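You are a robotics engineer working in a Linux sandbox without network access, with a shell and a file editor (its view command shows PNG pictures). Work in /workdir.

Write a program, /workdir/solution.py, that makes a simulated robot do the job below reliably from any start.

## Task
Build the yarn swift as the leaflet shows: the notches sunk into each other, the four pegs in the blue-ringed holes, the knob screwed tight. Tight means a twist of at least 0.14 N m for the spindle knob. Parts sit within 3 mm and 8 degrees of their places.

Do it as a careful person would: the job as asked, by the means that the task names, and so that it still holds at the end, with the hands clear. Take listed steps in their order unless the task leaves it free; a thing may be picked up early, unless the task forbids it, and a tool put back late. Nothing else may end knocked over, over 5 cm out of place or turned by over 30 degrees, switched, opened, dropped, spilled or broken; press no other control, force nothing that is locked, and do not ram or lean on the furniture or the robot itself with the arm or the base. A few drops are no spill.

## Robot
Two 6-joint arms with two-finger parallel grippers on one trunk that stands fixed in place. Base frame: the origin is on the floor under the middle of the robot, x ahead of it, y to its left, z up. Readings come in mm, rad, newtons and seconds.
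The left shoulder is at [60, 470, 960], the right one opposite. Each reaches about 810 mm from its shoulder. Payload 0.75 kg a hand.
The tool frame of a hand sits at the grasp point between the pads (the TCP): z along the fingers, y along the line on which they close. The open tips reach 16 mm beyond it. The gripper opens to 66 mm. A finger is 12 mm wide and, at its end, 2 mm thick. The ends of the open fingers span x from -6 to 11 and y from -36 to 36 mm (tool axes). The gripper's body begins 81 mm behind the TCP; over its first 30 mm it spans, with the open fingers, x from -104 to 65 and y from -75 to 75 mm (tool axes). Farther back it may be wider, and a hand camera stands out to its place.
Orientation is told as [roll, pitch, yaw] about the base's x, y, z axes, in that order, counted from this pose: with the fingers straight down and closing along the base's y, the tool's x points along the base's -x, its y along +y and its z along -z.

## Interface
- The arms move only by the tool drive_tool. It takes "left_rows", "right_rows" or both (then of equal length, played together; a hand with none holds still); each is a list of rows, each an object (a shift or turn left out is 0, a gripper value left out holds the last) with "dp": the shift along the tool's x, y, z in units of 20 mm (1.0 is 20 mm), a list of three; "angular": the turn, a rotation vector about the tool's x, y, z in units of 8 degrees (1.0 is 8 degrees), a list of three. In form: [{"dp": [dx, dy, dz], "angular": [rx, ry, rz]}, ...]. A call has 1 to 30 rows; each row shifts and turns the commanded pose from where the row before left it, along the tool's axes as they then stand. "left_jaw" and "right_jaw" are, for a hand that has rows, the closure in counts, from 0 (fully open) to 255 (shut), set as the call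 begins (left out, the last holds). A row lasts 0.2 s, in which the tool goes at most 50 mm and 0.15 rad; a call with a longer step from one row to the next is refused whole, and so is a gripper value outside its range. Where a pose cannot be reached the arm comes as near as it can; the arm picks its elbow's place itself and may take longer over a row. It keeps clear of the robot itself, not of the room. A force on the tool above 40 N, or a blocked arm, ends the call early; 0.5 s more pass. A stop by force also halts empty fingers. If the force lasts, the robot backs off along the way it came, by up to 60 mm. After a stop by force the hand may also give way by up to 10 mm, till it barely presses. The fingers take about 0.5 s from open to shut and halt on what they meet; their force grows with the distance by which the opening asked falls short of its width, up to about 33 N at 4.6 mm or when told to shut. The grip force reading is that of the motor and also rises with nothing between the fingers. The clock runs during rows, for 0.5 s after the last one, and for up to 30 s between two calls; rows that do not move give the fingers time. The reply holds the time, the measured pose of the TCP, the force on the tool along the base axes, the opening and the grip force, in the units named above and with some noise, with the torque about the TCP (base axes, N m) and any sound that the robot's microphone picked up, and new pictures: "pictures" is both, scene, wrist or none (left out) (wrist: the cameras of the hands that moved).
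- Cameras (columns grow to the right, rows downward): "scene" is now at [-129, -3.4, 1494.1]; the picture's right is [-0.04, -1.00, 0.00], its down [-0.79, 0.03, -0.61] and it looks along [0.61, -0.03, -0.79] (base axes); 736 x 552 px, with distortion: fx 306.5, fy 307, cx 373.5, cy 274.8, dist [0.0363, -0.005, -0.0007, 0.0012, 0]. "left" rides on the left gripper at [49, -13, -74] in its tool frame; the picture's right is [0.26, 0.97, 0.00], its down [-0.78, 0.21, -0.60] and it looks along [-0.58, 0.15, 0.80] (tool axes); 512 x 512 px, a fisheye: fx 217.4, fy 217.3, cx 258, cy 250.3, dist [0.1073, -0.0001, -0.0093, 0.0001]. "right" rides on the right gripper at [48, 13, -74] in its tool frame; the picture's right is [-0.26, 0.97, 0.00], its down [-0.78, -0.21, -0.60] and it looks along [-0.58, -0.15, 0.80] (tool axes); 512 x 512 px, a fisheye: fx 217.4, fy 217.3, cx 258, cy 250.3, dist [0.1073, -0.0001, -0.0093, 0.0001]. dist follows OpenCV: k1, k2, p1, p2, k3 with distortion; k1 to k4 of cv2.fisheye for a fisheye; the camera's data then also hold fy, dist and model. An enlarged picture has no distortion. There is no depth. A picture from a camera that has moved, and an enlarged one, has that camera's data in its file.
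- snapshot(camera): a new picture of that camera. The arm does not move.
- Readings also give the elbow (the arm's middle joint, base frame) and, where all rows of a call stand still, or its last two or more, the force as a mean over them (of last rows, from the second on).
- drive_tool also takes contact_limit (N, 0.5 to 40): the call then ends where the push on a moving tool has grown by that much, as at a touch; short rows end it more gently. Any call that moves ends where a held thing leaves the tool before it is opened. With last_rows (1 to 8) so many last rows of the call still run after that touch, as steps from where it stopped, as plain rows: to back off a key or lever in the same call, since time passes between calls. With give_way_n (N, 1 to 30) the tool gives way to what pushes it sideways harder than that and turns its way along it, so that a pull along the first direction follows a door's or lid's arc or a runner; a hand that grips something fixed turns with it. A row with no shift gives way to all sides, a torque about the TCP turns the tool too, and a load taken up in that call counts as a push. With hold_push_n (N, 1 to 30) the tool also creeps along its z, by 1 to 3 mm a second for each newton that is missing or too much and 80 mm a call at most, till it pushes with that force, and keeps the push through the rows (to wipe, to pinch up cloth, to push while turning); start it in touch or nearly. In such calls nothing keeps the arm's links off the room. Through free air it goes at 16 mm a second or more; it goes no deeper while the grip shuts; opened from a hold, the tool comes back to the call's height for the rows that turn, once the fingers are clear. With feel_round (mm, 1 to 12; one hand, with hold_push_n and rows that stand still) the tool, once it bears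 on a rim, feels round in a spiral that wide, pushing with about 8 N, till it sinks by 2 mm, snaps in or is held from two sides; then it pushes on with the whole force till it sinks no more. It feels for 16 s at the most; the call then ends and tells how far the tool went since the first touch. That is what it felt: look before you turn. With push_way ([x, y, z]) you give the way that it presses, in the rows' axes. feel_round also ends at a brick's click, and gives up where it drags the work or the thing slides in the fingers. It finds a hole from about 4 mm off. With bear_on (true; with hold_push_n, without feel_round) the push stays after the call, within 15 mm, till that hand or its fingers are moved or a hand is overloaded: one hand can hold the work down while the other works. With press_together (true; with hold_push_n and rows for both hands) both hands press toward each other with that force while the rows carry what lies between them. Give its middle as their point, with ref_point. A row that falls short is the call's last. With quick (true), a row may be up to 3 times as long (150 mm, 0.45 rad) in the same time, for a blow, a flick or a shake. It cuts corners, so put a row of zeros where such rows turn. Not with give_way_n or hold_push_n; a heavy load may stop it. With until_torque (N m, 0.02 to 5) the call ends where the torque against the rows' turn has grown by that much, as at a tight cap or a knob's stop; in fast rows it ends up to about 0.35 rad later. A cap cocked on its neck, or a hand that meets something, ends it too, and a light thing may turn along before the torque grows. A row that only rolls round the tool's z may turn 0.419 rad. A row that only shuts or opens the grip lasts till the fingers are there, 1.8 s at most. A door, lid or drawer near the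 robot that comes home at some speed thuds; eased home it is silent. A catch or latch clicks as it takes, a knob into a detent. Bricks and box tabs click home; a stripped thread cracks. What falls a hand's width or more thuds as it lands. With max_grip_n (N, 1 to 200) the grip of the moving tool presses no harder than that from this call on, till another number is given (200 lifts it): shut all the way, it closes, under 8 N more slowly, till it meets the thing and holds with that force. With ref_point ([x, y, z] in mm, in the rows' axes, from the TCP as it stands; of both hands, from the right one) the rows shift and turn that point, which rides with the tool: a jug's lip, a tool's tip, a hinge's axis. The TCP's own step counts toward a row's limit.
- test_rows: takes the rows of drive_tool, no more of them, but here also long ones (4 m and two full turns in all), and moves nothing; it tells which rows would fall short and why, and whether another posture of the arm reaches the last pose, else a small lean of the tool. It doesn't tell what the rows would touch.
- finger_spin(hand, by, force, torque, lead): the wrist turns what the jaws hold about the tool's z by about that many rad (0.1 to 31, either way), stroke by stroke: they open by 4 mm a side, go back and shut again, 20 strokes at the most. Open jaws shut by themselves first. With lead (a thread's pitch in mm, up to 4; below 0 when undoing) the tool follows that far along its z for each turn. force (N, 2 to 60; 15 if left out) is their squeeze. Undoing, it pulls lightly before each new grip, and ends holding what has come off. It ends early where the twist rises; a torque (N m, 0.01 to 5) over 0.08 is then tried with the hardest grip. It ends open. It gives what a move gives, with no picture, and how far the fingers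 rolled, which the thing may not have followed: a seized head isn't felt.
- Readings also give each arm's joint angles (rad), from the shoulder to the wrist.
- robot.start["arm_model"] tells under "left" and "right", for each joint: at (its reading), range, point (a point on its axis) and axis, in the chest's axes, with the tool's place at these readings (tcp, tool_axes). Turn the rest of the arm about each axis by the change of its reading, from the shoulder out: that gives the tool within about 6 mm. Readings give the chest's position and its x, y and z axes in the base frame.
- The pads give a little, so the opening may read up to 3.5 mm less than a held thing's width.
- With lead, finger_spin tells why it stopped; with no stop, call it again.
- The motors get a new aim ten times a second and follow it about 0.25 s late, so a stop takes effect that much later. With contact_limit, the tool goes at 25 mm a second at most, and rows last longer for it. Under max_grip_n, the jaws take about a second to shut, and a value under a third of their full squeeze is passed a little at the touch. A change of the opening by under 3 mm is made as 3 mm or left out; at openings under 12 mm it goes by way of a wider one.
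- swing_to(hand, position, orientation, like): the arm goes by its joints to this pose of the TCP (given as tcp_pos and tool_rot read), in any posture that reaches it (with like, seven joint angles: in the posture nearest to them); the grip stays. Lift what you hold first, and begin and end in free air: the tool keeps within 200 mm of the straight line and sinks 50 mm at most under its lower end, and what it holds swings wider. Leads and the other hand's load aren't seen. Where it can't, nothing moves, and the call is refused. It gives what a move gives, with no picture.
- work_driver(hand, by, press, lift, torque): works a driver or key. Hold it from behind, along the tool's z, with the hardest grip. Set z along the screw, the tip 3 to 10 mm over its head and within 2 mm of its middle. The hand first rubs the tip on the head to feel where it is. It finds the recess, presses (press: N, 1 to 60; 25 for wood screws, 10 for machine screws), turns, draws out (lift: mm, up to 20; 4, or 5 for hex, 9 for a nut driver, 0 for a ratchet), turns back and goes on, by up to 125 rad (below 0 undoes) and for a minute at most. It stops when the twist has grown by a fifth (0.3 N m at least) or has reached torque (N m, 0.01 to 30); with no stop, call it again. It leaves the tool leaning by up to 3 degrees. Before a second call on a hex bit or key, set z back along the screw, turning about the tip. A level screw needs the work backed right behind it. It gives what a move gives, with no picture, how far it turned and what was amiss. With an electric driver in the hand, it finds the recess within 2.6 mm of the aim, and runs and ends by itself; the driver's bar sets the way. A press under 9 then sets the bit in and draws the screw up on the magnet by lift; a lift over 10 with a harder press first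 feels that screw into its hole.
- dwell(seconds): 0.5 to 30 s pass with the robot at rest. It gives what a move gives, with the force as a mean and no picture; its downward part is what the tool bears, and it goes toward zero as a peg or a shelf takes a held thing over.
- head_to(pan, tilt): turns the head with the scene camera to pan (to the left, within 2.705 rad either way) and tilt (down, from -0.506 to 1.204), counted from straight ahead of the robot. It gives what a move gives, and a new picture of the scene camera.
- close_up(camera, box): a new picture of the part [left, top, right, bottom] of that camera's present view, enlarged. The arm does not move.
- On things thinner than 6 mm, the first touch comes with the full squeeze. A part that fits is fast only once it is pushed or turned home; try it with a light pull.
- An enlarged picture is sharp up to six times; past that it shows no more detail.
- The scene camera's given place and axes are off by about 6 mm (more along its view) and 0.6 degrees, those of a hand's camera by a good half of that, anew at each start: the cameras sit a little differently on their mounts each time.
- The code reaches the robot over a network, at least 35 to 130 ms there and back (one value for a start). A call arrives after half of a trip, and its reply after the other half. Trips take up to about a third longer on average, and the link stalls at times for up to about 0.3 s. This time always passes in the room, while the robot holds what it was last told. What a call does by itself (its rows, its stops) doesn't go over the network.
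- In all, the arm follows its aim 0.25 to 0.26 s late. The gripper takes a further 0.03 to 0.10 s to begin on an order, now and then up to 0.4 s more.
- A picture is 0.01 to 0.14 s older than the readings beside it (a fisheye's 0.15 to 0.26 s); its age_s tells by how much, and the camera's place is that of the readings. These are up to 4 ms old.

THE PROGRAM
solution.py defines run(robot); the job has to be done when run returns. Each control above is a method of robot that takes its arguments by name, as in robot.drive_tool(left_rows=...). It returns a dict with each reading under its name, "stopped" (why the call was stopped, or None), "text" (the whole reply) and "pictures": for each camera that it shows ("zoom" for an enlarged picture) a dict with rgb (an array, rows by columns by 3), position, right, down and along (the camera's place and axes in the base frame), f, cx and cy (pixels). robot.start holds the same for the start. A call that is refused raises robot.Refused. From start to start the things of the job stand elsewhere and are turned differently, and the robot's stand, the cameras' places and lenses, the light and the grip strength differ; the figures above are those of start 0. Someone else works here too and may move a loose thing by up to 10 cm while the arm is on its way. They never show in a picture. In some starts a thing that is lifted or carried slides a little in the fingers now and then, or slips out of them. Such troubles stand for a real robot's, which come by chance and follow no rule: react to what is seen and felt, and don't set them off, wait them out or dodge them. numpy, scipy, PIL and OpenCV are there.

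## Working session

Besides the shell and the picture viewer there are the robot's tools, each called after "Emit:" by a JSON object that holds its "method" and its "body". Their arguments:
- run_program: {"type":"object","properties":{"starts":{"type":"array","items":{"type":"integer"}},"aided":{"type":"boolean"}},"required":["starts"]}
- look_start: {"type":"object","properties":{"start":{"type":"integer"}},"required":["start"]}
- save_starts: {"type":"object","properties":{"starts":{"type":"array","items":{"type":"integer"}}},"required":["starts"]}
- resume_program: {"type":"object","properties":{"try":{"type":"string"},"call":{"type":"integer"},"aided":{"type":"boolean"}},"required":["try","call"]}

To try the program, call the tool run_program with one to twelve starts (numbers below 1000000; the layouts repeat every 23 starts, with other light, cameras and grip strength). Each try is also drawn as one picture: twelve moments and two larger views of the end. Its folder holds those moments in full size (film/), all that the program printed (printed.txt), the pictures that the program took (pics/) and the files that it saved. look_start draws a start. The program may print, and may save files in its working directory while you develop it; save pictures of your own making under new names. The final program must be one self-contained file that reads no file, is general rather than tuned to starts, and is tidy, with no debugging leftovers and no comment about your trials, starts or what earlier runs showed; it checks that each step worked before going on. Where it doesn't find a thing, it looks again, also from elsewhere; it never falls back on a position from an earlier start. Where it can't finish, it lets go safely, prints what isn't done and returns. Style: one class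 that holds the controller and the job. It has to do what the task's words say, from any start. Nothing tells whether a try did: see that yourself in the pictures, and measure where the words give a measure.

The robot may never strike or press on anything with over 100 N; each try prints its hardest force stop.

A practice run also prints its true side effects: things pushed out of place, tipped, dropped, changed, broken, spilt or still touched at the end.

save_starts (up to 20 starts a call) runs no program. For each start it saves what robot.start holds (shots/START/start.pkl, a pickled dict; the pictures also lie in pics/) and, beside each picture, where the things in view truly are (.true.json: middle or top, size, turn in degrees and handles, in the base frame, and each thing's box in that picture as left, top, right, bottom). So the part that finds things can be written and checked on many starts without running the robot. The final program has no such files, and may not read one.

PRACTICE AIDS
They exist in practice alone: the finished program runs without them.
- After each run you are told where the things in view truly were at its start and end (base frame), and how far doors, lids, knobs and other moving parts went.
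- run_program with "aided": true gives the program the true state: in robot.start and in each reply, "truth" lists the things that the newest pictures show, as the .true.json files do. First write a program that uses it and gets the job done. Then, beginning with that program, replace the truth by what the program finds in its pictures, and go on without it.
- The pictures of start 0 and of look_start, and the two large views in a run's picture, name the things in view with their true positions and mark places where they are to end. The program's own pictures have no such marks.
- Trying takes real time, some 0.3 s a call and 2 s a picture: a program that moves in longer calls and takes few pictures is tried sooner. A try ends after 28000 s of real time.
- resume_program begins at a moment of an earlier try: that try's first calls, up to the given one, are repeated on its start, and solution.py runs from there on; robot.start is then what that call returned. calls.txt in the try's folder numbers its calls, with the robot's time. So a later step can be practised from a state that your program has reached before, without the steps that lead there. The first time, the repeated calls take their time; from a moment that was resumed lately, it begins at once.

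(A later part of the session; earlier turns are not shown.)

View /tmp/m.jpg

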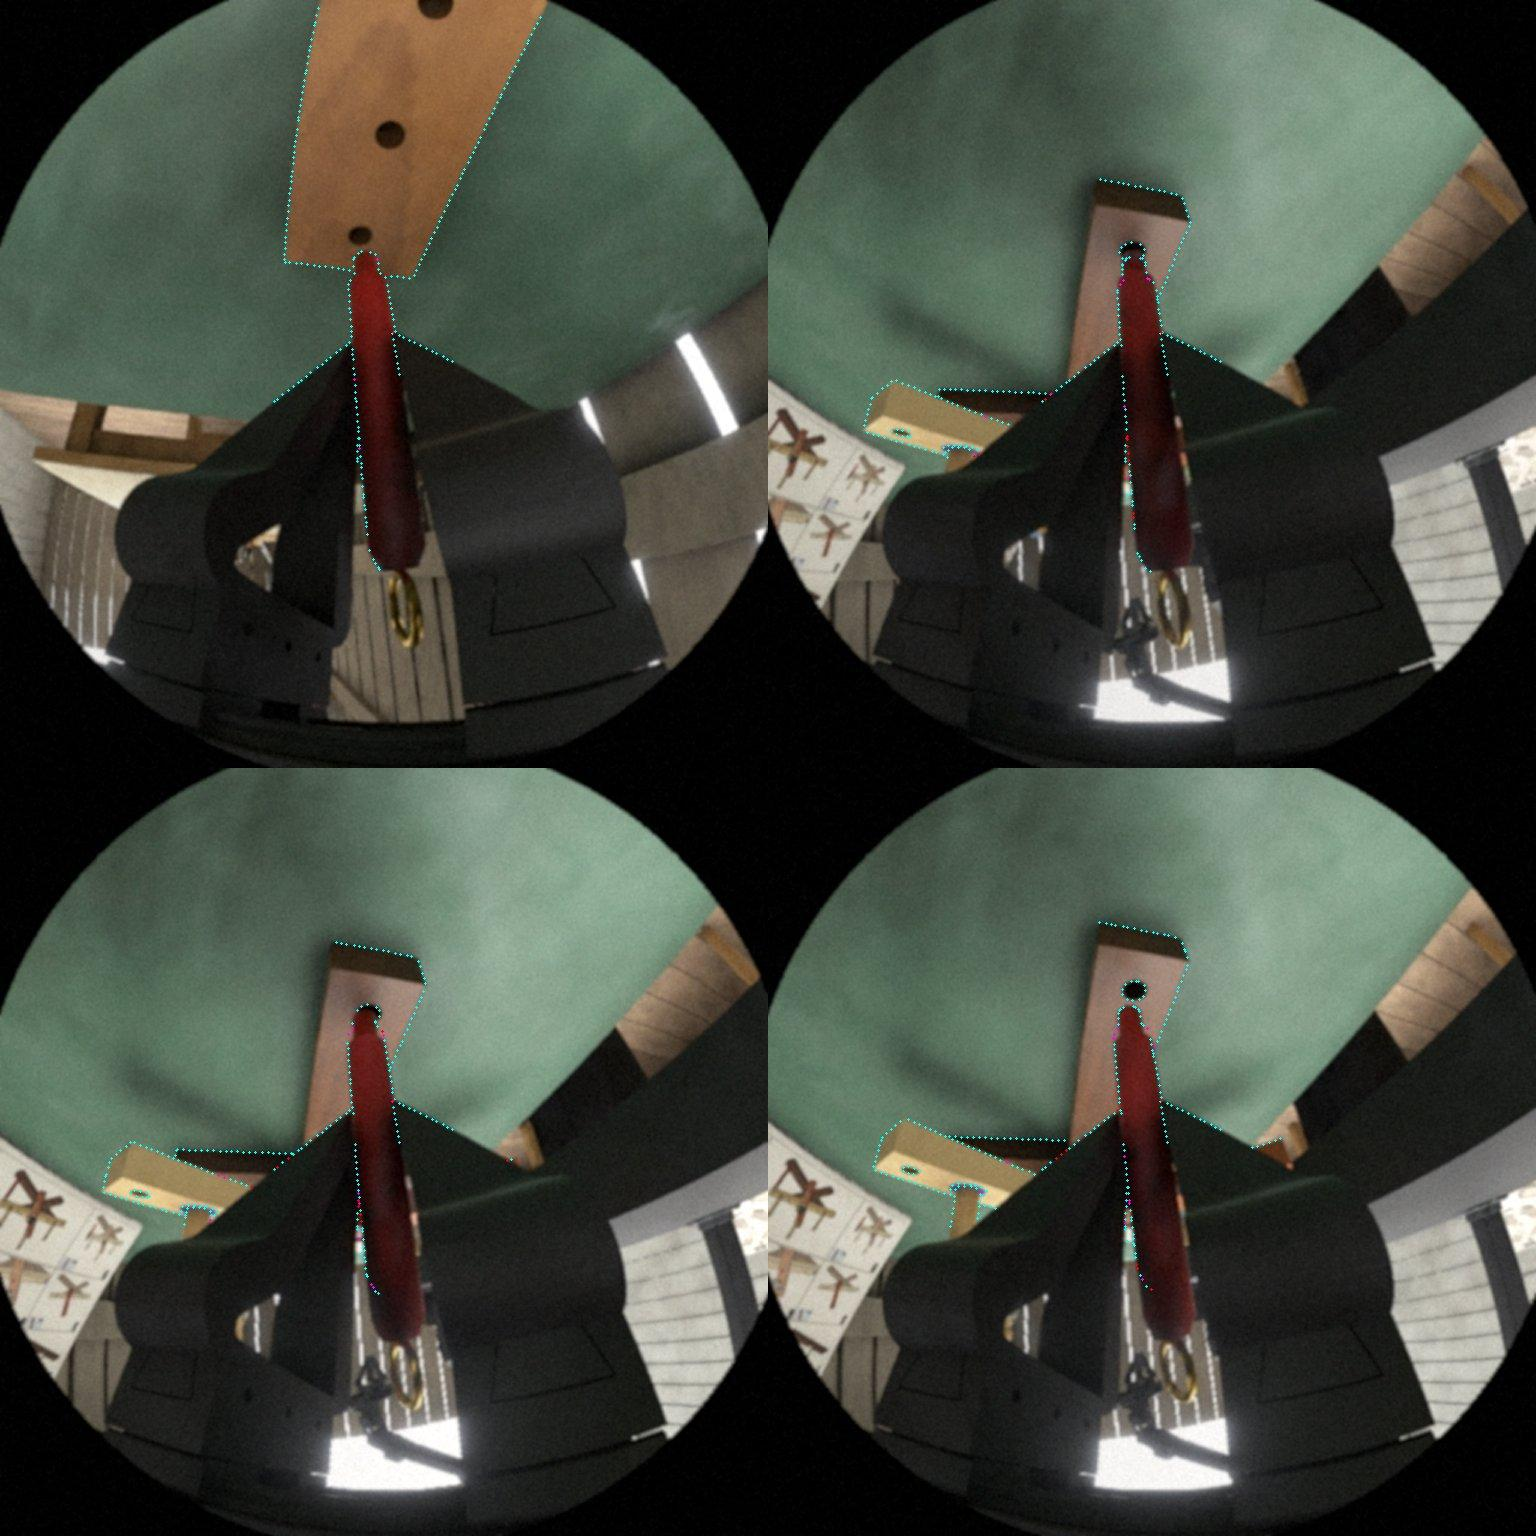

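```bash
cd /workdir; cat src/d_plan.py; cat dev/replay.py
```

```text
# ---------------------------------------------------------------- room to move

PINCH = np.array([1.0, 0.0, 8.0])
TIPS = np.array([[-2.3, 0.0, 16.2], [8.1, 0.0, 16.2]])
FULL_GAP = 66.0
FINGER_BALLS = np.array([(x, y, z, radius) for xs, y, z, radius in (
    ((0.5, 5.5), 1.0, 13.5, 2.5), ((-2, 7), 2.5, 6, 3.5), ((-3, 6), 5, -2, 5), ((-4, 6), 7.5, -12, 7.5),
    ((-6, 8), 13, -27, 12), ((-9, 9), 20, -46, 16), ((-12, 8), 22, -68, 18)) for x in xs])
HAND_BALLS = np.array([(x, y, -99, 19) for x in (-15, 15) for y in (-58, -29, 0, 29, 58)] + [
    (47, -10, -90, 21), (47, 10, -90, 21), (-78, -12, -106, 27), (-78, 12, -106, 27), (-50, 0, -122, 32),
    (0, 0, -140, 45), (0, 0, -200, 45)], float)


def finger_balls(gap):
    balls = FINGER_BALLS + (0, gap / 2, 0, 0)
    return np.vstack([balls, balls * (1, -1, 1, 1)])


def part_balls(part):
    """Balls (x, y, z, radius) that roughly fill a part, in its own axes."""
    balls = []
    for solid in part.solids:
        low, high = solid.corners.min(0), solid.corners.max(0)
        radius = max((high - low).min() / 2, 4.0)
        counts = np.ceil((high - low) / (2.5 * radius)).astype(int)
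        steps = [np.linspace(a + radius, b - radius, n) if n > 1 else [(a + b) / 2] for a, b, n in zip(low, high, counts)]
        balls += [(*point, radius) for point in itertools.product(*steps)]
    return np.array(balls)


def spread_balls(poses, balls):
    """The balls as each of these poses carries them."""
    centres = np.einsum('kij,nj->kni', poses[:, :3, :3], balls[:, :3]) + poses[:, None, :3, 3]
    return np.dstack([centres, np.broadcast_to(balls[:, 3], centres.shape[:2])])


def balls_of(part):
    return spread_balls(world(part)[None], part_balls(part))


def arm_balls(arm, poses):
    """The hand without its fingers, and the forearm, at each of these tool poses."""
    swing, lift = solve(arm, poses).T[:2]
    way = np.column_stack([np.cos(swing) * np.cos(lift), np.sin(swing) * np.cos(lift), -np.sin(lift)])
    hand = spread_balls(poses, HAND_BALLS)
    elbow = np.column_stack([arm.shoulder + arm.lengths[1] * way, np.full(len(poses), 40.0)])
    share = np.array([0.2, 0.4, 0.6, 0.8, 1.0])[:, None]
    return np.hstack([hand, hand[:, -1:] * (1 - share) + elbow[:, None] * share])


def room(balls, bodies, enough=30.0):
    """For each set of balls, the least distance to any of the bodies, up to enough."""
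    least = np.full(balls.shape[:2], enough)
    for body in bodies:
        local = carry(inverse(world(body)), balls[..., :3])
        reach = balls[..., 3:] + enough
        near = ((local > body.low - reach) & (local < body.high + reach)).all(-1)
        for solid in body.solids if near.any() else ():
            low, high = solid.corners.min(0), solid.corners.max(0)
            beyond = np.abs(local[near] - (low + high) / 2) - (high - low) / 2
            if solid.kind != 'wedge':
                beyond = np.column_stack([np.hypot(*local[near].T[:2]) - high[0], beyond[:, 2]])
            distance = np.linalg.norm(np.maximum(beyond, 0), axis=1) + np.minimum(beyond.max(1), 0)
            least[near] = np.minimum(least[near], distance - balls[near][:, 3])
    return least.min(1)


def strain(arm, poses):
    """How awkward each tool pose is for the arm; inf where it is out of reach."""
    joints = solve(arm, inverse(error_terms(arm, arm.joints)[2]) @ poses) - arm.errors[0]
    margin = np.minimum(joints - arm.lowest, arm.highest - joints)
    cost = 12 * np.maximum(0.85 - joints[..., 2], 0) ** 2 + 3 * np.maximum(0.55 - margin[..., 5], 0)
    cost += 3 * np.maximum(0.7 - joints[..., 4], 0) + 0.3 * np.maximum(np.abs(joints[..., 3]) - 0.7, 0)
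    cost += 12 * (np.maximum(1 - margin / (0.2, 0.08, 0.2, 0.3, 0.3, 0.3), 0) ** 2).sum(-1)
    return np.where((margin > 0.03).all(-1), cost, np.inf)


def crowding(distance, wanted):
    return np.where(distance > 0, 3 * np.maximum(1 - distance / wanted, 0) ** 2, np.inf)


def grip_at(point, heading, lean, up):
    """A tool that pinches this point; if it leans, it is raised till its tips reach no deeper for that."""
    pose = tool_pose(point, heading, lean) @ rigid(-PINCH)
    dip = ((point - carry(pose, TIPS)) @ up).max()
    return moved(pose, max(dip - (TIPS[0, 2] - PINCH[2]), 0) * up)


def is_bar(part):
    return part.name.endswith(('foot', 'arm'))


def is_stick(part):
    return part.name.startswith(('peg', 'post'))


def is_peg(part):
    return part.name.startswith('peg')


def width_of(part):
    return 14.0 if is_stick(part) else part.high[1] - part.low[1]


def rolled(bar, quarters):
    """A turn of a bar about its long middle line."""
    return rigid(bar.top / 2 * UP, (quarters * np.pi / 2, 0, 0)) @ rigid(-bar.top / 2 * UP)


def rests_of(part):
    """The ways a part can rest on the table: its pose about the middle of its footprint, and its size there."""
    (x0, _, _), (x1, _, height), width = part.low, part.high, width_of(part)
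    rests = [] if is_stick(part) else [(rigid((-(x0 + x1) / 2, 0, 0)), (x1 - x0, width, min(height, 24)))]
    if is_stick(part) or part.name in ('spacer', 'knob'):
        rests.append((rigid((-height / 2, 0, width / 2), (0, np.pi / 2, 0)), (height, width, width)))
    for quarters in (1, -1, 2)[:2 if part.name == 'long foot' else 3 * is_bar(part)]:
        size = (x1 - x0, width, part.top) if quarters == 2 else (x1 - x0, part.top, width)
        rests.append((rigid((-(x0 + x1) / 2, 0, (size[2] - part.top) / 2)) @ rolled(part, quarters), size))
    return rests


def grips_of(part, to_mount, up=UP):
    """The ways to hold a part that lies with this side up: tool poses in its axes, and how much each is to be avoided."""
    headings, face = np.arange(24) * 15 * DEG, np.eye(4)
    if is_bar(part):
        quarters = round(np.arctan2(-up[1], up[2]) / (np.pi / 2))
        face, balance = rolled(part, quarters), 34 if part.name == 'long foot' else 0
        height = 16 if quarters % 2 else 14 if to_mount and part.name in ('short foot', 'upper arm') else 11
        ways = [((balance + x, 0, height), heading, lean, (x / (60 if quarters else 30)) ** 2)
                for x in ((0,) if to_mount and not quarters else (-75, -50, -25, 0, 25, 50, 75, 100, -100))
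                for heading in (0, np.pi) for lean in (-25, -12, 0, 12, 24, 35, 45) if abs(balance + x) > 30 or not quarters]
    elif up[2] < 0.5:
        heights = (part.high[2] / 2,) if not is_stick(part) else (50, 70) if to_mount else (24, 86)
        ways = [(height * UP + 2 * up, heading, sign * lean, 0) for height in heights
                for heading, sign in ((0, 1), (np.pi, -1)) for lean in (48, 55, 62, 76, 90, 104, 118, 132)]
    elif is_stick(part):
        ways = [((0, 0, 50), heading, lean, (lean < 20) * 1.0) for heading in headings for lean in (0, 12, 24, 34, 44)]
    elif to_mount and part.name == 'knob':
        ways = [((-PINCH[0] * np.cos(heading), -PINCH[0] * np.sin(heading), 12), heading, 0, 0) for heading in headings]
    else:
        height = {'spacer': 20, 'washer': 9.7, 'knob': 12}[part.name]
        ways = [((0, 0, height), heading, lean, 0) for heading in headings for lean in (-25, 0, 12, 24, 36, 44, 51)]
    grips = face @ np.array([grip_at(point, heading, lean * DEG, up @ face[:3, :3]) for point, heading, lean, _ in ways])
    leans = np.arccos(np.clip(-grips[:, :3, 2] @ up, -1, 1))
    return grips, np.array([way[3] for way in ways]) + (leans / (35 * DEG)) ** 2


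def span_of(part, grip):
    """How thick a part is between the fingers."""
    return part.top if is_bar(part) and abs(grip[2, 1]) > 0.7 else width_of(part)


def turns_of(part):
    """The turns about its own axis that a part may have on its seat."""
    count = 1 if part.name == 'long foot' else 2 if is_bar(part) or part.name == 'post' else 8 if is_peg(part) else 24
    return np.array([flat(0, 0, 0, 2 * np.pi * k / count) for k in range(count)])


def with_twist(cost):
    """The cost of each of a peg's turns. It slides in at every other one, and a twist to the next wedges it."""
    return (cost + np.minimum(np.roll(cost, 1, -1), np.roll(cost, -1, -1))) / 2 + np.tile([np.inf, 0], 4)


def bar_balls(x0, x1, radius, z, yaw=0.0):
    along = np.linspace(x0 + radius, x1 - radius, int((x1 - x0) / 22))
    return np.column_stack([along * np.cos(yaw), along * np.sin(yaw), 0 * along + z, 0 * along + radius])


def flats(xs, ys, yaws):
    return np.array([flat(x, y, TABLE, yaw) for x in xs for y in ys for yaw in yaws])


# What the swift takes up, in the long foot's axes: its feet, and its arms with the pegs.
FEET = np.vstack([bar_balls(-120, 200, 19, 10), bar_balls(-120, 120, 19, 10, np.pi / 2)])
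CROWN = np.vstack([bar_balls(-160, 160, 16, 59, yaw) for yaw in (np.pi / 4, -np.pi / 4)])
SHADE = CROWN * (1, 1, 0.2, 1)

# The steps of the leaflet: what each part sits on, where, and how far above its seat it first meets it.
SEATS = {
    'short foot': ('long foot', flat(0, 0, 0, np.pi / 2), 80), 'spacer': ('long foot', flat(0, 0, 20), 70),
    'lower arm': ('long foot', flat(0, 0, 50, np.pi / 4), 40), 'upper arm': ('lower arm', flat(0, 0, 0, np.pi / 2), 31),
    'washer': ('long foot', flat(0, 0, 68), 22), 'knob': ('long foot', flat(0, 0, 78), 12),
    'peg 1': ('lower arm', flat(RING_RADIUS, 0, 2), 16), 'peg 2': ('lower arm', flat(-RING_RADIUS, 0, 2), 16),
    'peg 3': ('upper arm', flat(RING_RADIUS, 0, 2), 16), 'peg 4': ('upper arm', flat(-RING_RADIUS, 0, 2), 16),
    'post': ('long foot', flat(POST_RADIUS, 0, 4), 16),
}
STEPS = ['overview', 'long foot', *SEATS, 'final check']
SEEK_ORDER = ['block', 'long foot', 'upper arm', 'lower arm', 'short foot', 'spacer', 'washer', 'knob', 'post',
              'peg 1', 'peg 2', 'peg 3', 'peg 4']


def place_of(name):
    """A part's place in the finished swift, in the long foot's axes."""
    return place_of(SEATS[name][0]) @ SEATS[name][1] if name in SEATS else np.eye(4)


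def drop_of(part):
    """How high above its seat the fingers leave a part: a bar may cross under them, a thread hold it up."""
    return {'short foot': 15.5, 'upper arm': 12.0, 'knob': 7.0}.get(part.name, 0.0)


def off_axis(knob):
    """Whether the held knob is too far off the wrist's axis to be screwed on."""
    return np.hypot(*carry(knob.pose, (0, 0, 6))[:2]) > 3 or tilt_of(TOOL_DOWN @ knob.pose[:3, :3]) > 6 * DEG


def in_the_way(part, sites, margin=0.0):
    """For each place of the long foot, whether this part would hinder the work there."""
    clear = room(spread_balls(sites, FEET[:14] if part.name == 'short foot' else FEET), [part])
    if part.name in ('upper arm', 'washer', 'knob'):
        clear = np.minimum(clear, room(spread_balls(sites, SHADE), [part], 60) - (0 if is_bar(part) else 28))
    return clear < margin + (14 if is_bar(part) else 24)
import sys,glob,json,re,os; sys.path.insert(0,'/workdir')
import solution
from solution import *
def pics_of(run):
    calls=[int(l.split()[0]) for l in open(run+'/calls.txt') if l.rstrip().endswith('snapshot')]
    files=sorted((f for f in glob.glob(run+'/pics/*.png') if re.search('(left|right).png',f) and not os.path.basename(f).startswith('000')),key=lambda f:int(os.path.basename(f).split('_')[0]))
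    assert len(calls)==len(files),(run,len(calls),len(files))
    return dict(zip(calls,files))
def state(run,n):
    k=max(int(os.path.basename(f)[1:-4]) for f in glob.glob(run+'/c*.pkl') if int(os.path.basename(f)[1:-4])<n)
    b=SwiftBuilder.__new__(SwiftBuilder); b.__dict__.update(pickle.load(open(f'{run}/c{k}.pkl','rb')))
    for name,new in kit().items():
        old=b.parts[name]; old.__dict__.update({k:v for k,v in new.__dict__.items() if k not in('pose','parent')})
    return b
def load(b,f,gap):
    p=json.load(open(f[:-4]+'.json')); p['rgb']=np.array(Image.open(f).convert('RGB'))
    arm=b.arms['right' in f]; arm.joints=solve(arm,given_pose(p)@inverse(arm.mount)); arm.hand.pose=true_pose(arm,arm.joints); arm.gap=gap
    for blade,sign in zip(arm.fingers,(1,-1)): blade.pose=rigid((0,sign*gap/2,0))
    return arm,develop(p,arm.camera)
def takes(run):
    out=[];cur=None
    for l in open(run+'/out.txt'):
        m=re.match(r'\[(\d+)\] TAKE (peg \d|post) (\w+) .* z \[(\S+) (\S+) (\S+)\]',l)
        if m: cur=dict(n=int(m[1]),name=m[2],z=np.array([float(v) for v in m.groups()[3:]]),looks=[]); out.append(cur)
        elif 'TAKE' in l or 'LOWERED' in l: cur=None
        m=re.match(r'\[(\d+)\] look .*\| (peg \d|post) ',l)
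        if m and cur: cur['looks'].append(int(m[1]))
    return [t for t in out if len(t['looks'])>=3]
def scene_of(b,run,n):
    calls=[int(l.split()[0]) for l in open(run+'/calls.txt') if l.rstrip().endswith('close_up')]
    files=sorted(glob.glob(run+'/pics/*zoom.png'),key=lambda f:int(os.path.basename(f).split('_')[0]))
    d=dict(zip(calls,files)); tiles=[]
    for k in (n-2,n-1,n):
        p=json.load(open(d[k][:-4]+'.json')); p['rgb']=np.array(Image.open(d[k]).convert('RGB')); tiles.append(p)
    return develop(stitch(tiles),b.head)
```

```bash
cd /workdir; for d in runs/0[5-7]*_start*; do [ -f $d/out.txt ] && awk -v d=${d#runs/} '/TAKE/{k=0} / look /{k++} /SLIDE (peg|post)/{print d, "look#" k-1, $0}' $d/out.txt; done | cut -c1-120; echo; for d in runs/0[5-7]*_start*; do [ -f $d/out.txt ] && grep -hE "SLIDE (long|short|lower|upper|spacer|washer|knob)" $d/out.txt | sed "s|^|${d#runs/} |"; done | cut -c1-100 | head -40
```

```text
053_start135 look#3 [416] SLIDE post [-1.8 -0.3 1.6 -0.1 1.5 0.1]
053_start135 look#1 [597] SLIDE post [-2.0 -0.2 -0.6 -0.1 1.4 0.0]
054_start132 look#7 [453] SLIDE post [-0.2 -0.2 1.8 -0.7 1.6 0.3]
054_start132 look#7 [496] SLIDE post [-1.7 -0.3 -1.0 -0.6 1.9 0.3]
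055_start124 look#2 [356] SLIDE peg 4 [2.4 0.2 3.7 0.4 -0.9 -0.2]
060_start151 look#1 [375] SLIDE peg 4 [-1.5 -0.2 1.1 -0.1 1.9 0.0]
060_start155 look#1 [404] SLIDE post [-0.0 -0.6 10.0 0.5 -2.9 -0.2]
060_start155 look#2 [406] SLIDE post [-1.1 0.0 -4.3 -0.2 2.0 0.1]
060_start155 look#4 [414] SLIDE post [-0.6 -0.1 0.2 -0.7 5.7 0.3]
060_start155 look#5 [421] SLIDE post [-0.6 -0.1 0.8 0.1 4.8 -0.1]
060_start155 look#6 [428] SLIDE post [-0.5 0.1 -1.3 -0.1 4.0 0.1]
060_start155 look#8 [444] SLIDE post [-1.0 0.0 -1.7 -0.1 5.0 0.1]
060_start155 look#10 [456] SLIDE post [-3.6 -0.2 0.6 -0.2 5.9 0.2]
060_start158 look#2 [390] SLIDE post [3.0 -0.3 9.2 -0.1 -0.8 0.0]
060_start158 look#3 [392] SLIDE post [-1.2 0.0 -2.9 -0.3 2.4 0.1]
063_start166 look#2 [399] SLIDE peg 4 [0.3 -0.2 2.7 -0.1 1.4 0.1]
064_start167 look#2 [396] SLIDE post [-0.0 -0.3 3.9 0.0 1.4 -0.0]
064_start168 look#3 [452] SLIDE peg 4 [0.1 -0.2 2.5 -0.3 1.3 0.1]
064_start173 look#1 [393] SLIDE peg 4 [-1.2 -0.2 1.8 -0.4 2.1 0.2]
064_start173 look#1 [418] SLIDE post [-2.0 -0.4 1.3 -0.6 1.6 0.3]
072_start162 look#1 [325] SLIDE peg 1 [1.9 0.0 -1.4 -0.0 -1.3 0.1]
076_start178 look#3 [394] SLIDE post [-2.4 -0.8 1.7 -0.3 1.0 0.1]
076_start178 look#6 [410] SLIDE post [4.6 -0.0 10.2 0.4 0.4 -0.2]

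056_start131 [166] SLIDE lower arm [-1.3 0.0 3.0 -0.7 -0.2 0.2]
056_start131 [243] SLIDE upper arm [-0.2 -0.0 3.6 -0.0 0.0 -0.0]
057_start23 [193] SLIDE lower arm [2.2 -0.1 -3.1 0.5 -0.2 0.2]
060_start147 [99] SLIDE short foot [0.7 -0.0 -1.0 0.3 -2.6 0.0]
060_start147 [221] SLIDE upper arm [-1.1 -0.0 2.4 -0.1 0.2 -0.2]
060_start153 [117] SLIDE spacer [-0.0 -0.1 3.2 -0.0 1.3 -0.0]
060_start154 [64] SLIDE short foot [-1.4 -0.1 2.7 1.0 0.5 0.2]
060_start155 [173] SLIDE upper arm [-0.8 -0.0 3.8 0.2 0.5 -0.1]
060_start155 [200] SLIDE washer [-2.5 -0.2 0.4 -0.2 0.7 0.1]
060_start156 [127] SLIDE lower arm [-1.5 -0.0 -2.4 0.4 0.3 0.3]
060_start156 [146] SLIDE short foot [0.5 0.0 3.5 -0.3 0.2 0.3]
061_start148 [139] SLIDE upper arm [0.2 0.0 -3.2 0.5 0.3 0.0]
061_start148 [182] SLIDE upper arm [-0.2 0.1 -2.6 -0.7 0.2 0.0]
061_start152 [64] SLIDE short foot [-0.5 -0.1 -2.5 0.5 -0.5 0.4]
061_start152 [113] SLIDE short foot [-0.0 0.0 -2.2 -0.9 1.3 0.2]
061_start152 [142] SLIDE upper arm [0.3 -0.0 -4.4 0.9 0.2 0.3]
061_start152 [186] SLIDE upper arm [0.7 0.1 -7.4 -1.4 3.0 0.0]
063_start161 [60] SLIDE long foot [-0.4 -0.6 -2.0 2.3 0.5 -1.9]
064_start165 [210] SLIDE washer [1.2 -0.1 3.8 0.1 2.3 -0.0]
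064_start168 [43] SLIDE short foot [0.4 -0.0 5.4 -0.1 0.8 0.0]
064_start168 [192] SLIDE spacer [1.4 -0.2 3.5 -0.4 0.3 0.1]
064_start168 [245] SLIDE upper arm [0.2 -0.0 4.1 0.0 -0.1 -0.2]
064_start169 [67] SLIDE washer [-1.3 -0.4 2.1 -0.7 0.3 -0.3]
064_start174 [233] SLIDE washer [-0.2 -0.1 1.9 0.5 1.8 -0.2]
067_start170 [47] SLIDE long foot [1.2 0.0 4.6 -0.4 -0.6 0.3]
067_start170 [49] SLIDE long foot [0.5 0.0 3.6 -0.3 -0.2 0.1]
076_start175 [155] SLIDE lower arm [-1.2 0.1 4.2 0.0 0.1 0.0]
076_start178 [84] SLIDE short foot [-0.8 0.0 3.8 1.3 0.2 0.2]
076_start179 [157] SLIDE lower arm [1.0 -0.0 3.8 -0.1 -0.2 0.1]
076_start181 [391] SLIDE upper arm [-0.0 0.0 -2.1 -0.8 -1.2 0.1]
076_start181 [720] SLIDE upper arm [0.2 0.0 -1.5 -0.4 -2.1 0.3]
```

```bash
cd /workdir; sed -n 95,478p src/a_head.py
```

```text
    points = start + np.outer((np.arange(count) + 0.5) / count, end - start)
    return np.hstack([points, np.tile((end - start) / count, (count, 1))])


def circle_samples(centre, radius, first=(1, 0, 0), second=(0, 1, 0)):
    count = max(24, int(8 * radius))
    angles = np.arange(count)[:, None] * 2 * np.pi / count
    out = np.cos(angles) * first + np.sin(angles) * second
    along = np.cos(angles) * second - np.sin(angles) * first
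    return np.hstack([centre + radius * out, along * radius * 2 * np.pi / count])


def wedge(material, low, high):
    """A convex solid between two level rectangles, each (x0, x1, y0, y1, z)."""
    rings = [np.array([[x0, y0, z], [x1, y0, z], [x1, y1, z], [x0, y1, z]], float)
             for x0, x1, y0, y1, z in (low, high)]
    planes = [[0, 0, -1, -low[4]], [0, 0, 1, high[4]]]
    edges = []
    for k in range(4):
        a, b, c, d = rings[0][k], rings[0][(k + 1) % 4], rings[1][k], rings[1][(k + 1) % 4]
        normal = unit(np.cross(b - a, c - a))
        planes.append([*normal, normal @ a])
        edges += [line_samples(a, b), line_samples(c, d), line_samples(a, c)]
    return SimpleNamespace(kind='wedge', material=MATERIAL[material], planes=np.array(planes, float),
                           edges=np.vstack(edges), corners=np.vstack(rings))


def box(material, x0, x1, y0, y1, z0, z1):
    return wedge(material, (x0, x1, y0, y1, z0), (x0, x1, y0, y1, z1))


def rod(material, radius, z0, z1, top_radius=None):
    """An upright cylinder, or a cone if its top has another radius."""
    radii = (radius, top_radius or radius)
    slope, widest = (radii[1] - radius) / (z1 - z0), max(radii)
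    return SimpleNamespace(kind='rod', material=MATERIAL[material], slope=slope, radius=radius - slope * z0,
                           planes=np.array([[0, 0, -1, -z0], [0, 0, 1, z1]], float),
                           edges=np.vstack([circle_samples((0, 0, z), r) for z, r in zip((z0, z1), radii)]),
                           corners=np.array([[-widest, -widest, z0], [widest, widest, z1]]))


def notched_bar(material, x0, x1, width, height, notch_up):
    half, gap = width / 2, width / 2 + 0.5
    whole, cut = ((0, height / 2), (height / 2, height))[::1 if notch_up else -1]
    return [box(material, x0, x1, -half, half, *whole), box(material, x0, -gap, -half, half, *cut),
            box(material, gap, x1, -half, half, *cut)]


def frame(name, solids=(), discs=(), top=-np.inf, parent=None):
    """A node of the world model. A disc is (material, x, z, radius), painted on a top face."""
    edges = [solid.edges for solid in solids if solid.material != MATERIAL['unknown']]
    edges += [circle_samples((x, 0, z), radius) for _, x, z, radius in discs]
    corners = np.vstack([solid.corners for solid in solids] or [np.zeros((1, 3))])
    return SimpleNamespace(name=name, solids=solids, discs=discs, top=top, parent=parent, pose=np.eye(4),
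                           edges=np.vstack(edges or [np.zeros((0, 6))]),
                           low=corners.min(0), high=corners.max(0))


def lineage(node):
    return [] if node is None else [node] + lineage(node.parent)


def carries(node, other):
    """Whether the other node is this one or moves with it."""
    return any(node is above for above in lineage(other))


def world(node):
    return np.eye(4) if node is None else world(node.parent) @ node.pose


def attach(node, parent):
    node.pose, node.parent = inverse(world(parent)) @ world(node), parent


RING_RADIUS = 110.0
POST_RADIUS = 182.0
SPINDLE_TOP = 90.0
BLOCK_PITCH = 43.0


def kit():
    """The parts, each with its origin in the middle of its underside, on its own axis."""
    def arm_discs(material, middle):
        discs = [('hole', 0, middle, 4.4)]
        for side in (1, -1):
            discs += [('blue', side * RING_RADIUS, 18, 10.4), (material, side * RING_RADIUS, 18, 5.6)]
            discs += [('hole', side * x, 18, 4.9) for x in (75, RING_RADIUS, 145)]
        return discs

    def stick(material, length):
        return [rod(material, 2.9, 0, 2.5, 4.6), rod(material, 4.6, 2.5, 16), rod(material, 7, 16, length)]

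    spindle = [rod('unknown', 4, 10, 78), rod('unknown', 3.2, 78, SPINDLE_TOP)]
    parts = [
        frame('long foot', notched_bar('walnut', -120, 200, 36, 20, True) + spindle,
              [('hole', POST_RADIUS, 20, 4.9)], 20),
        frame('short foot', notched_bar('walnut', -120, 120, 36, 20, False), [('hole', 0, 20, 4.4)], 20),
        frame('spacer', [rod('walnut', 17, 1, 29), rod('walnut', 16, 0, 30)], [('hole', 0, 30, 5.3)], 29),
        frame('lower arm', notched_bar('beech', -160, 160, 30, 18, True), arm_discs('beech', 9), 18),
        frame('upper arm', notched_bar('cherry', -160, 160, 30, 18, False), arm_discs('cherry', 18), 18),
        frame('washer', [rod('nylon', 16, 0, 10)], [('hole', 0, 10, 4.4)]),
        frame('knob', [rod('black', 15, 0, 14), rod('black', 14.3, 14, 19.5)]),
        frame('block', [box('block', -105, 105, -30, 30, 0, 24)], top=24),
        frame('post', stick('red', 101) + [rod('head', 7, 101, 106, 5), box('unknown', -9.5, 9.5, -1.5, 1.5, 106, 125)]),
    ]
    head = [rod('head', 6.3, 94, 98.8, 8.5), rod('head', 8.5, 98.8, 104), rod('head', 8.5, 104, 109, 5)]
    parts += [frame(f'peg {k}', stick('peg', 94) + head) for k in range(1, 5)]
    return {part.name: part for part in parts}


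def finger(side, hand):
    """One finger in tool axes, with its inner face at y = 0."""
    def level(x0, x1, inner, outer, z):
        return (x0, x1, *sorted((side * inner, side * outer)), z)

    middle = level(-12.7, 13.6, 2.9, 15.3, -14)
    return frame('finger', [wedge('finger', middle, level(-2.3, 8.1, 0.1, 0.4, 16.2)),
                            wedge('unknown', level(-36, 26, 6, 42, -81), middle),
                            wedge('unknown', level(5, 24, 10, 36, -81), level(5, 23, 10, 35, -38))], parent=hand)


# ---------------------------------------------------------------- rays and pictures

def enter_solid(solid, origin, rays):
    """How far along each ray the solid begins (inf on a miss)."""
    slope = rays @ solid.planes[:, :3].T
    slope[np.abs(slope) < 1e-9] = 1e-9
    cut = (solid.planes[:, 3] - solid.planes[:, :3] @ origin) / slope
    near, far = np.where(slope < 0, cut, 0).max(1), np.where(slope > 0, cut, np.inf).min(1)
    if solid.kind == 'rod':
        radius, widening = solid.radius + solid.slope * origin[2], solid.slope * rays[:, 2]
        a, b = (rays[:, :2] ** 2).sum(1) - widening ** 2 + 1e-12, rays[:, :2] @ origin[:2] - radius * widening
        square = b * b - a * (origin[:2] @ origin[:2] - radius ** 2)
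        first, last = ((sign * np.sqrt(np.maximum(square, 0)) - b) / a for sign in (-1, 1))
        near = np.where(square > 0, np.where((a > 0) | (widening > 0), np.maximum(near, first), near), np.inf)
        far = np.where((a > 0) | (widening < 0), np.minimum(far, last), far)
    return np.where((near < far) & (near > 0), near, np.inf)


def trace(bodies, origin, rays):
    """Distance, material and body number of the first thing on each ray; -1 is the table."""
    depth = np.where(rays[:, 2] < -0.05, (TABLE - 0.5 - origin[2]) / np.minimum(rays[:, 2], -0.05), 1e5)
    material = np.where(depth < 1e5, MATERIAL['table'], MATERIAL['unknown'])
    owner = np.full(len(rays), -1)
    depth = depth + 1e5
    for number, body in enumerate(bodies):
        back = inverse(world(body))
        start, ways = carry(back, origin), rays @ back[:3, :3].T + 1e-12
        a, b = (body.low - start) / ways, (body.high - start) / ways
        rows = np.flatnonzero(np.minimum(a, b).max(1) <= np.maximum(a, b).min(1))
        if not len(rows):
            continue
        for solid in body.solids:
            near = enter_solid(solid, start, ways[rows])
            first = near < depth[rows]
            depth[rows[first]], material[rows[first]], owner[rows[first]] = near[first], solid.material, number
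        rows = rows[owner[rows] == number]
        hits = start + ways[rows] * depth[rows, None]
        for paint, x, z, radius in body.discs:
            inside = (np.abs(hits[:, 2] - z) < 0.01) & (np.hypot(hits[:, 0] - x, hits[:, 1]) < radius)
            material[rows[inside]] = MATERIAL[paint]
    return depth, material, owner


def outline_samples(body, eye):
    """Points and steps along every line that can bound the body, seen from eye (body axes)."""
    samples = [body.edges]
    for solid in body.solids:
        cosine = (solid.radius + solid.slope * eye[2]) / np.hypot(*eye[:2]) if solid.kind == 'rod' else 1
        if abs(cosine) < 1:
            for angle in np.arctan2(eye[1], eye[0]) + np.arccos(cosine) * np.array([1, -1]):
                out = np.array([np.cos(angle), np.sin(angle), 0])
                samples.append(line_samples(*((solid.radius + solid.slope * z) * out + z * UP for z in solid.corners[:, 2])))
    return np.vstack(samples)


def project(picture, points):
    """Pixels of points given in the camera's axes, and whether they are in the picture."""
    x, y, z = points[..., 0], points[..., 1], points[..., 2]
    if picture.get('model') == 'fisheye':
        off = np.hypot(x, y) + 1e-9
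        angle = np.arctan2(off, z)
        scale = angle * np.polyval(np.r_[picture['dist'][::-1], 1], angle ** 2) / off
        u, v, seen = x * scale, y * scale, angle < 62 * DEG
    else:
        seen = z > 1
        u, v = x / np.maximum(z, 1), y / np.maximum(z, 1)
        if picture.get('model') == 'radial':
            k1, k2, p1, p2, k3 = picture['dist']
            square = np.minimum(u * u + v * v, 4)
            scale = 1 + square * (k1 + square * (k2 + square * k3))
            u, v = (u * scale + 2 * p1 * u * v + p2 * (square + 2 * u * u),
                    v * scale + p1 * (square + 2 * v * v) + 2 * p2 * u * v)
    u, v = picture['f'] * u + picture['cx'], picture.get('fy', picture['f']) * v + picture['cy']
    height, width = picture['rgb'].shape[:2]
    return np.stack([u, v], -1), seen & (u > 3) & (u < width - 4) & (v > 3) & (v < height - 4)


def given_pose(picture):
    pose = np.eye(4)
    axes = np.array([picture['right'], picture['down'], picture['along']], float).T
    pose[:3, :3], pose[:3, 3] = Rotation.from_matrix(axes).as_matrix(), picture['position']
    return pose


def sample(image, pixels):
    grid = np.asarray(pixels, np.float32).reshape(-1, 2)
    padded = np.resize(grid, ((len(grid) // 1024 + 1) * 1024, 2)).reshape(-1, 1024, 2)
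    values = cv2.remap(image, padded, None, cv2.INTER_LINEAR, borderMode=cv2.BORDER_REPLICATE)
    return values.reshape(padded.size // 2, -1)[:len(grid)].reshape(*np.shape(pixels)[:-1], *image.shape[2:])


def table_colour(rgb):
    pixels = rgb[::3, ::3].reshape(-1, 3).astype(float)
    green = (pixels[:, 1] > 1.1 * pixels[:, 0] + 4) & (pixels[:, 1] > 1.02 * pixels[:, 2])
    return np.median(pixels[green], 0) if green.mean() > 0.02 else np.array([85.0, 120.0, 100.0])


def looks_of(balanced):
    logs = np.log(balanced + 0.08) - np.log(1.08)
    return np.stack([logs[..., 0] - logs[..., 1], logs[..., 2] - logs[..., 1], logs[..., 1]], -1)


def develop(picture, camera):
    """Ties a picture to its camera's node and balances its colours on the table."""
    balanced = (picture['rgb'] / table_colour(picture['rgb'])).astype(np.float32)
    return dict(picture, camera=camera, balanced=balanced)


def expected_edges(picture, bodies, spacing=4.0, narrow=0.0):
    """The borders between materials that the model expects in a picture.

    A border's probe picks out its change of look; a head's border has none, as any change will do.
    Left out are the lower borders of side faces under narrow pixels wide: their upper borders outshine them."""
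    eye_pose = world(picture['camera'])
    eye, back = eye_pose[:3, 3], inverse(eye_pose)
    found = []
    for number, body in enumerate(bodies):
        pose = world(body)
        local = outline_samples(body, carry(inverse(pose), eye))
        points, steps = carry(pose, local[:, :3]), local[:, 3:] @ pose[:3, :3].T
        pixels, seen = project(picture, carry(back, points))
        length = np.linalg.norm(project(picture, carry(back, points + steps))[0] - pixels, axis=1)
        keep = seen & (np.diff(np.cumsum(length * seen) // spacing, prepend=0) > 0)
        found.append(np.column_stack([local[keep, :3], points[keep], steps[keep], np.full(keep.sum(), number)]))
    found = np.vstack(found)
    points, owner = found[:, 3:6], found[:, 9].astype(int)
    distance = np.linalg.norm(points - eye, axis=1)
    across = unit(np.cross(found[:, 6:9], points - eye)) * 0.05
    rays = unit(np.vstack([points - across, points + across]) - eye)
    depth, material, hit = (v.reshape(2, -1) for v in trace(bodies, eye, rays))
    blind = (material == MATERIAL['head']).any(0)
    keep = (material[0] != material[1]) & np.where(blind, hit[0] != hit[1], (material != MATERIAL['unknown']).all(0))
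    keep &= ((hit == owner) & (np.abs(depth - distance) < 1.5)).any(0) & (depth > distance - 1.5).all(0)
    pixels = project(picture, carry(back, points[keep]))[0]
    along = unit(project(picture, carry(back, (points + 0.1 * found[:, 6:9])[keep]))[0] - pixels)
    normal = along[:, ::-1] * (1, -1)
    beside = project(picture, carry(back, (points + across)[keep]))[0] - pixels
    normal *= np.sign((normal * beside).sum(1))[:, None]
    before, after = material[:, keep]
    contrast = LOOK[after] - LOOK[before]
    weighted = contrast * (1, 0.7, 0.2)
    size = (weighted * contrast).sum(1)
    probe = weighted / np.maximum(size, 1e-6)[:, None]
    for shaded, lit, sign in ((after, before, -1), (before, after, 1)):
        probe[(shaded == MATERIAL['hole']) & (lit != MATERIAL['red'])] = (0, 0, sign)
    probe[blind[keep]] = 0
    above = found[keep, :3]
    above[:, 2] = np.maximum(above[:, 2], np.array([body.top for body in bodies])[owner[keep]])
    above = placed(SimpleNamespace(local=above, owner=owner[keep]), bodies)
    side = np.abs(((project(picture, carry(back, above))[0] - pixels) * normal).sum(1))
    useful = ((size > 0.03) | blind[keep]) & ((side < 0.7) | (side > narrow))
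    return SimpleNamespace(local=found[keep, :3][useful], owner=owner[keep][useful], pixels=pixels[useful],
                           normal=normal[useful], probe=probe[useful])


def measure_edges(picture, edges, reach):
    """For each expected border: how far along its normal it lies in the picture, and how clear it is."""
    steps = np.arange(-reach - 3, reach + 3.1, 0.5)
    along = edges.normal[:, None, ::-1] * (1, -1)
    line = edges.pixels[:, None] + steps[:, None] * edges.normal[:, None]
    colour = sum(sample(picture['balanced'], line + k * along) for k in (-1, 0, 1)) / 3
    look = looks_of(colour)
    change = look[:, 9:-3] - look[:, 3:-9]
    rise = np.where(edges.probe.any(1)[:, None], (change * edges.probe[:, None]).sum(2),
                    np.linalg.norm(change * (2, 2, 1), axis=2))
    best = (rise * np.exp(-0.5 * (steps[6:-6] / (1.2 * reach)) ** 2)).argmax(1)
    rows = np.arange(len(best))[:, None]
    window = colour[rows, best[:, None] + np.arange(13)]
    change = window[:, 10] - window[:, 2]
    share = (window * change[:, None]).sum(2)
    slope = np.maximum(np.diff(share, axis=1)[:, 2:10], 0) ** 2 + 1e-12
    fine = (slope * np.arange(-1.75, 1.8, 0.5)).sum(1) / slope.sum(1)
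    return steps[6 + best] + fine, rise[rows[:, 0], best]


def placed(edges, bodies):
    poses = np.array([world(body) for body in bodies])[edges.owner]
    return np.einsum('nij,nj->ni', poses[:, :3, :3], edges.local) + poses[:, :3, 3]


def fit(pictures, bodies, free, reaches=(8, 4, 2), priors=None):
    """Moves the nodes in free, [(node, covariance in its own axes)], till the model matches the pictures.

    Returns per body how many borders were expected and how many were found where they belong,
    and the covariance of the nodes' poses."""
    root = block_diag(*(np.linalg.cholesky(doubt + 1e-14 * np.eye(6)) for _, doubt in free))
    priors = priors or [node.pose.copy() for node, _ in free]
    for reach in reaches:
        views = []
        for picture in pictures:
            edges = expected_edges(picture, bodies, narrow=reach + 6)
            offset, clarity = measure_edges(picture, edges, reach)
            views.append((picture, edges, offset, clarity > 0.2))
        for scale in (reach, reach / 2, max(reach / 4, 0.6), max(reach / 4, 0.6)):
            matrix = np.eye(len(root))
            vector = -np.linalg.solve(root, np.concatenate([twist_of(inverse(prior) @ node.pose)
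                                                            for prior, (node, _) in zip(priors, free)]))
            counts = np.zeros((len(bodies), 2))
            for picture, edges, offset, clear in views:
                points, back = placed(edges, bodies), inverse(world(picture['camera']))
                shifted = points + np.vstack([np.zeros(3), 0.01 * np.eye(3)])[:, None]
                across = ((project(picture, carry(back, shifted))[0] - edges.pixels) * edges.normal).sum(2)
                miss, gradient = offset - across[0], (across[1:] - across[0]).T / 0.01
                columns = []
                for node, _ in free:
                    follows = np.array([carries(node, body) for body in bodies], float) - carries(node, picture['camera'])
                    pose = world(node)
                    turned = gradient @ pose[:3, :3] * follows[edges.owner, None]
                    columns += [turned, np.cross(carry(inverse(pose), points), turned)]
                jacobian = np.hstack(columns) @ root
                weight = clear / (1 + (miss / scale) ** 2) ** 2 / scale ** 2 * 0.36
                matrix += jacobian.T @ (jacobian * weight[:, None])
                vector += jacobian.T @ (weight * miss)
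                np.add.at(counts, edges.owner, np.column_stack([np.ones(len(miss)), clear & (np.abs(miss) < 1.3)]))
            step = root @ np.linalg.solve(matrix, vector)
            for (node, _), change in zip(free, step.reshape(-1, 6)):
                node.pose = node.pose @ rigid(change[:3], change[3:])
    tally = {body.name: count for body, count in zip(bodies, counts)}
    return tally, root @ np.linalg.solve(matrix, root.T)


def search(picture, bodies, node, poses, width=3.0):
    """Gives the node that pose, of those offered, under which the picture's borders match best."""
    edges = expected_edges(picture, bodies, 7.0)
    points, start = placed(edges, bodies), world(node)
    is_camera = carries(node, picture['camera'])
    follows = np.array([carries(node, body) != is_camera for body in bodies])[edges.owner]
    if not follows.any():
        return
    points, normal, probe = points[follows], edges.normal[follows] * width, edges.probe[follows]
    changes = world(node.parent) @ np.array(poses) @ inverse(start)
    changes = inverse(world(picture['camera'])) @ (np.linalg.inv(changes) if is_camera else changes)
    look = cv2.GaussianBlur(looks_of(picture['balanced']).astype(np.float32), (0, 0), width / 2)
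    scores = []
    for batch in np.array_split(changes, len(changes) * len(points) // 200000 + 1):
        pixels, seen = project(picture, np.einsum('kij,nj->kni', batch[:, :3, :3], points) + batch[:, None, :3, 3])
        rise = ((sample(look, pixels + normal) - sample(look, pixels - normal)) * probe).sum(2)
        scores.append((np.clip(rise, -0.6, 0.6) * seen).mean(1))
    node.pose = np.array(poses[np.concatenate(scores).argmax()])


def doubt_of(across, height, tilt, yaw):
    return np.diag(np.array([across, across, height, tilt, tilt, yaw], float) ** 2)


def is_perched(part):
    """Whether a loose part rests on something other than the table alone."""
    half = (part.high - part.low)[np.abs(part.pose[2, :3]).argmax()] / 2
    return carry(part.pose, (part.low + part.high) / 2)[2] - half > TABLE + 2.5


def sliding(part, across):
    """The covariance, in its own axes, of a loose part that may have slid this far."""
    back = np.kron(np.eye(2), part.pose[:3, :3].T)
    height, tilt = (3, 0.03) if is_perched(part) else (0.05, 0.001)
    return back @ doubt_of(across, height, tilt, across / 130) @ back.T


def spread(pose, *ranges):
    """Poses around this one, on a grid of (reach, step) for each of its own six coordinates."""
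    axes = [np.arange(-round(r[0] / r[1]), round(r[0] / r[1]) + 1) * r[1] if r else [0] for r in ranges]
    return [pose @ rigid(change[:3], change[3:]) for change in itertools.product(*axes)]
```

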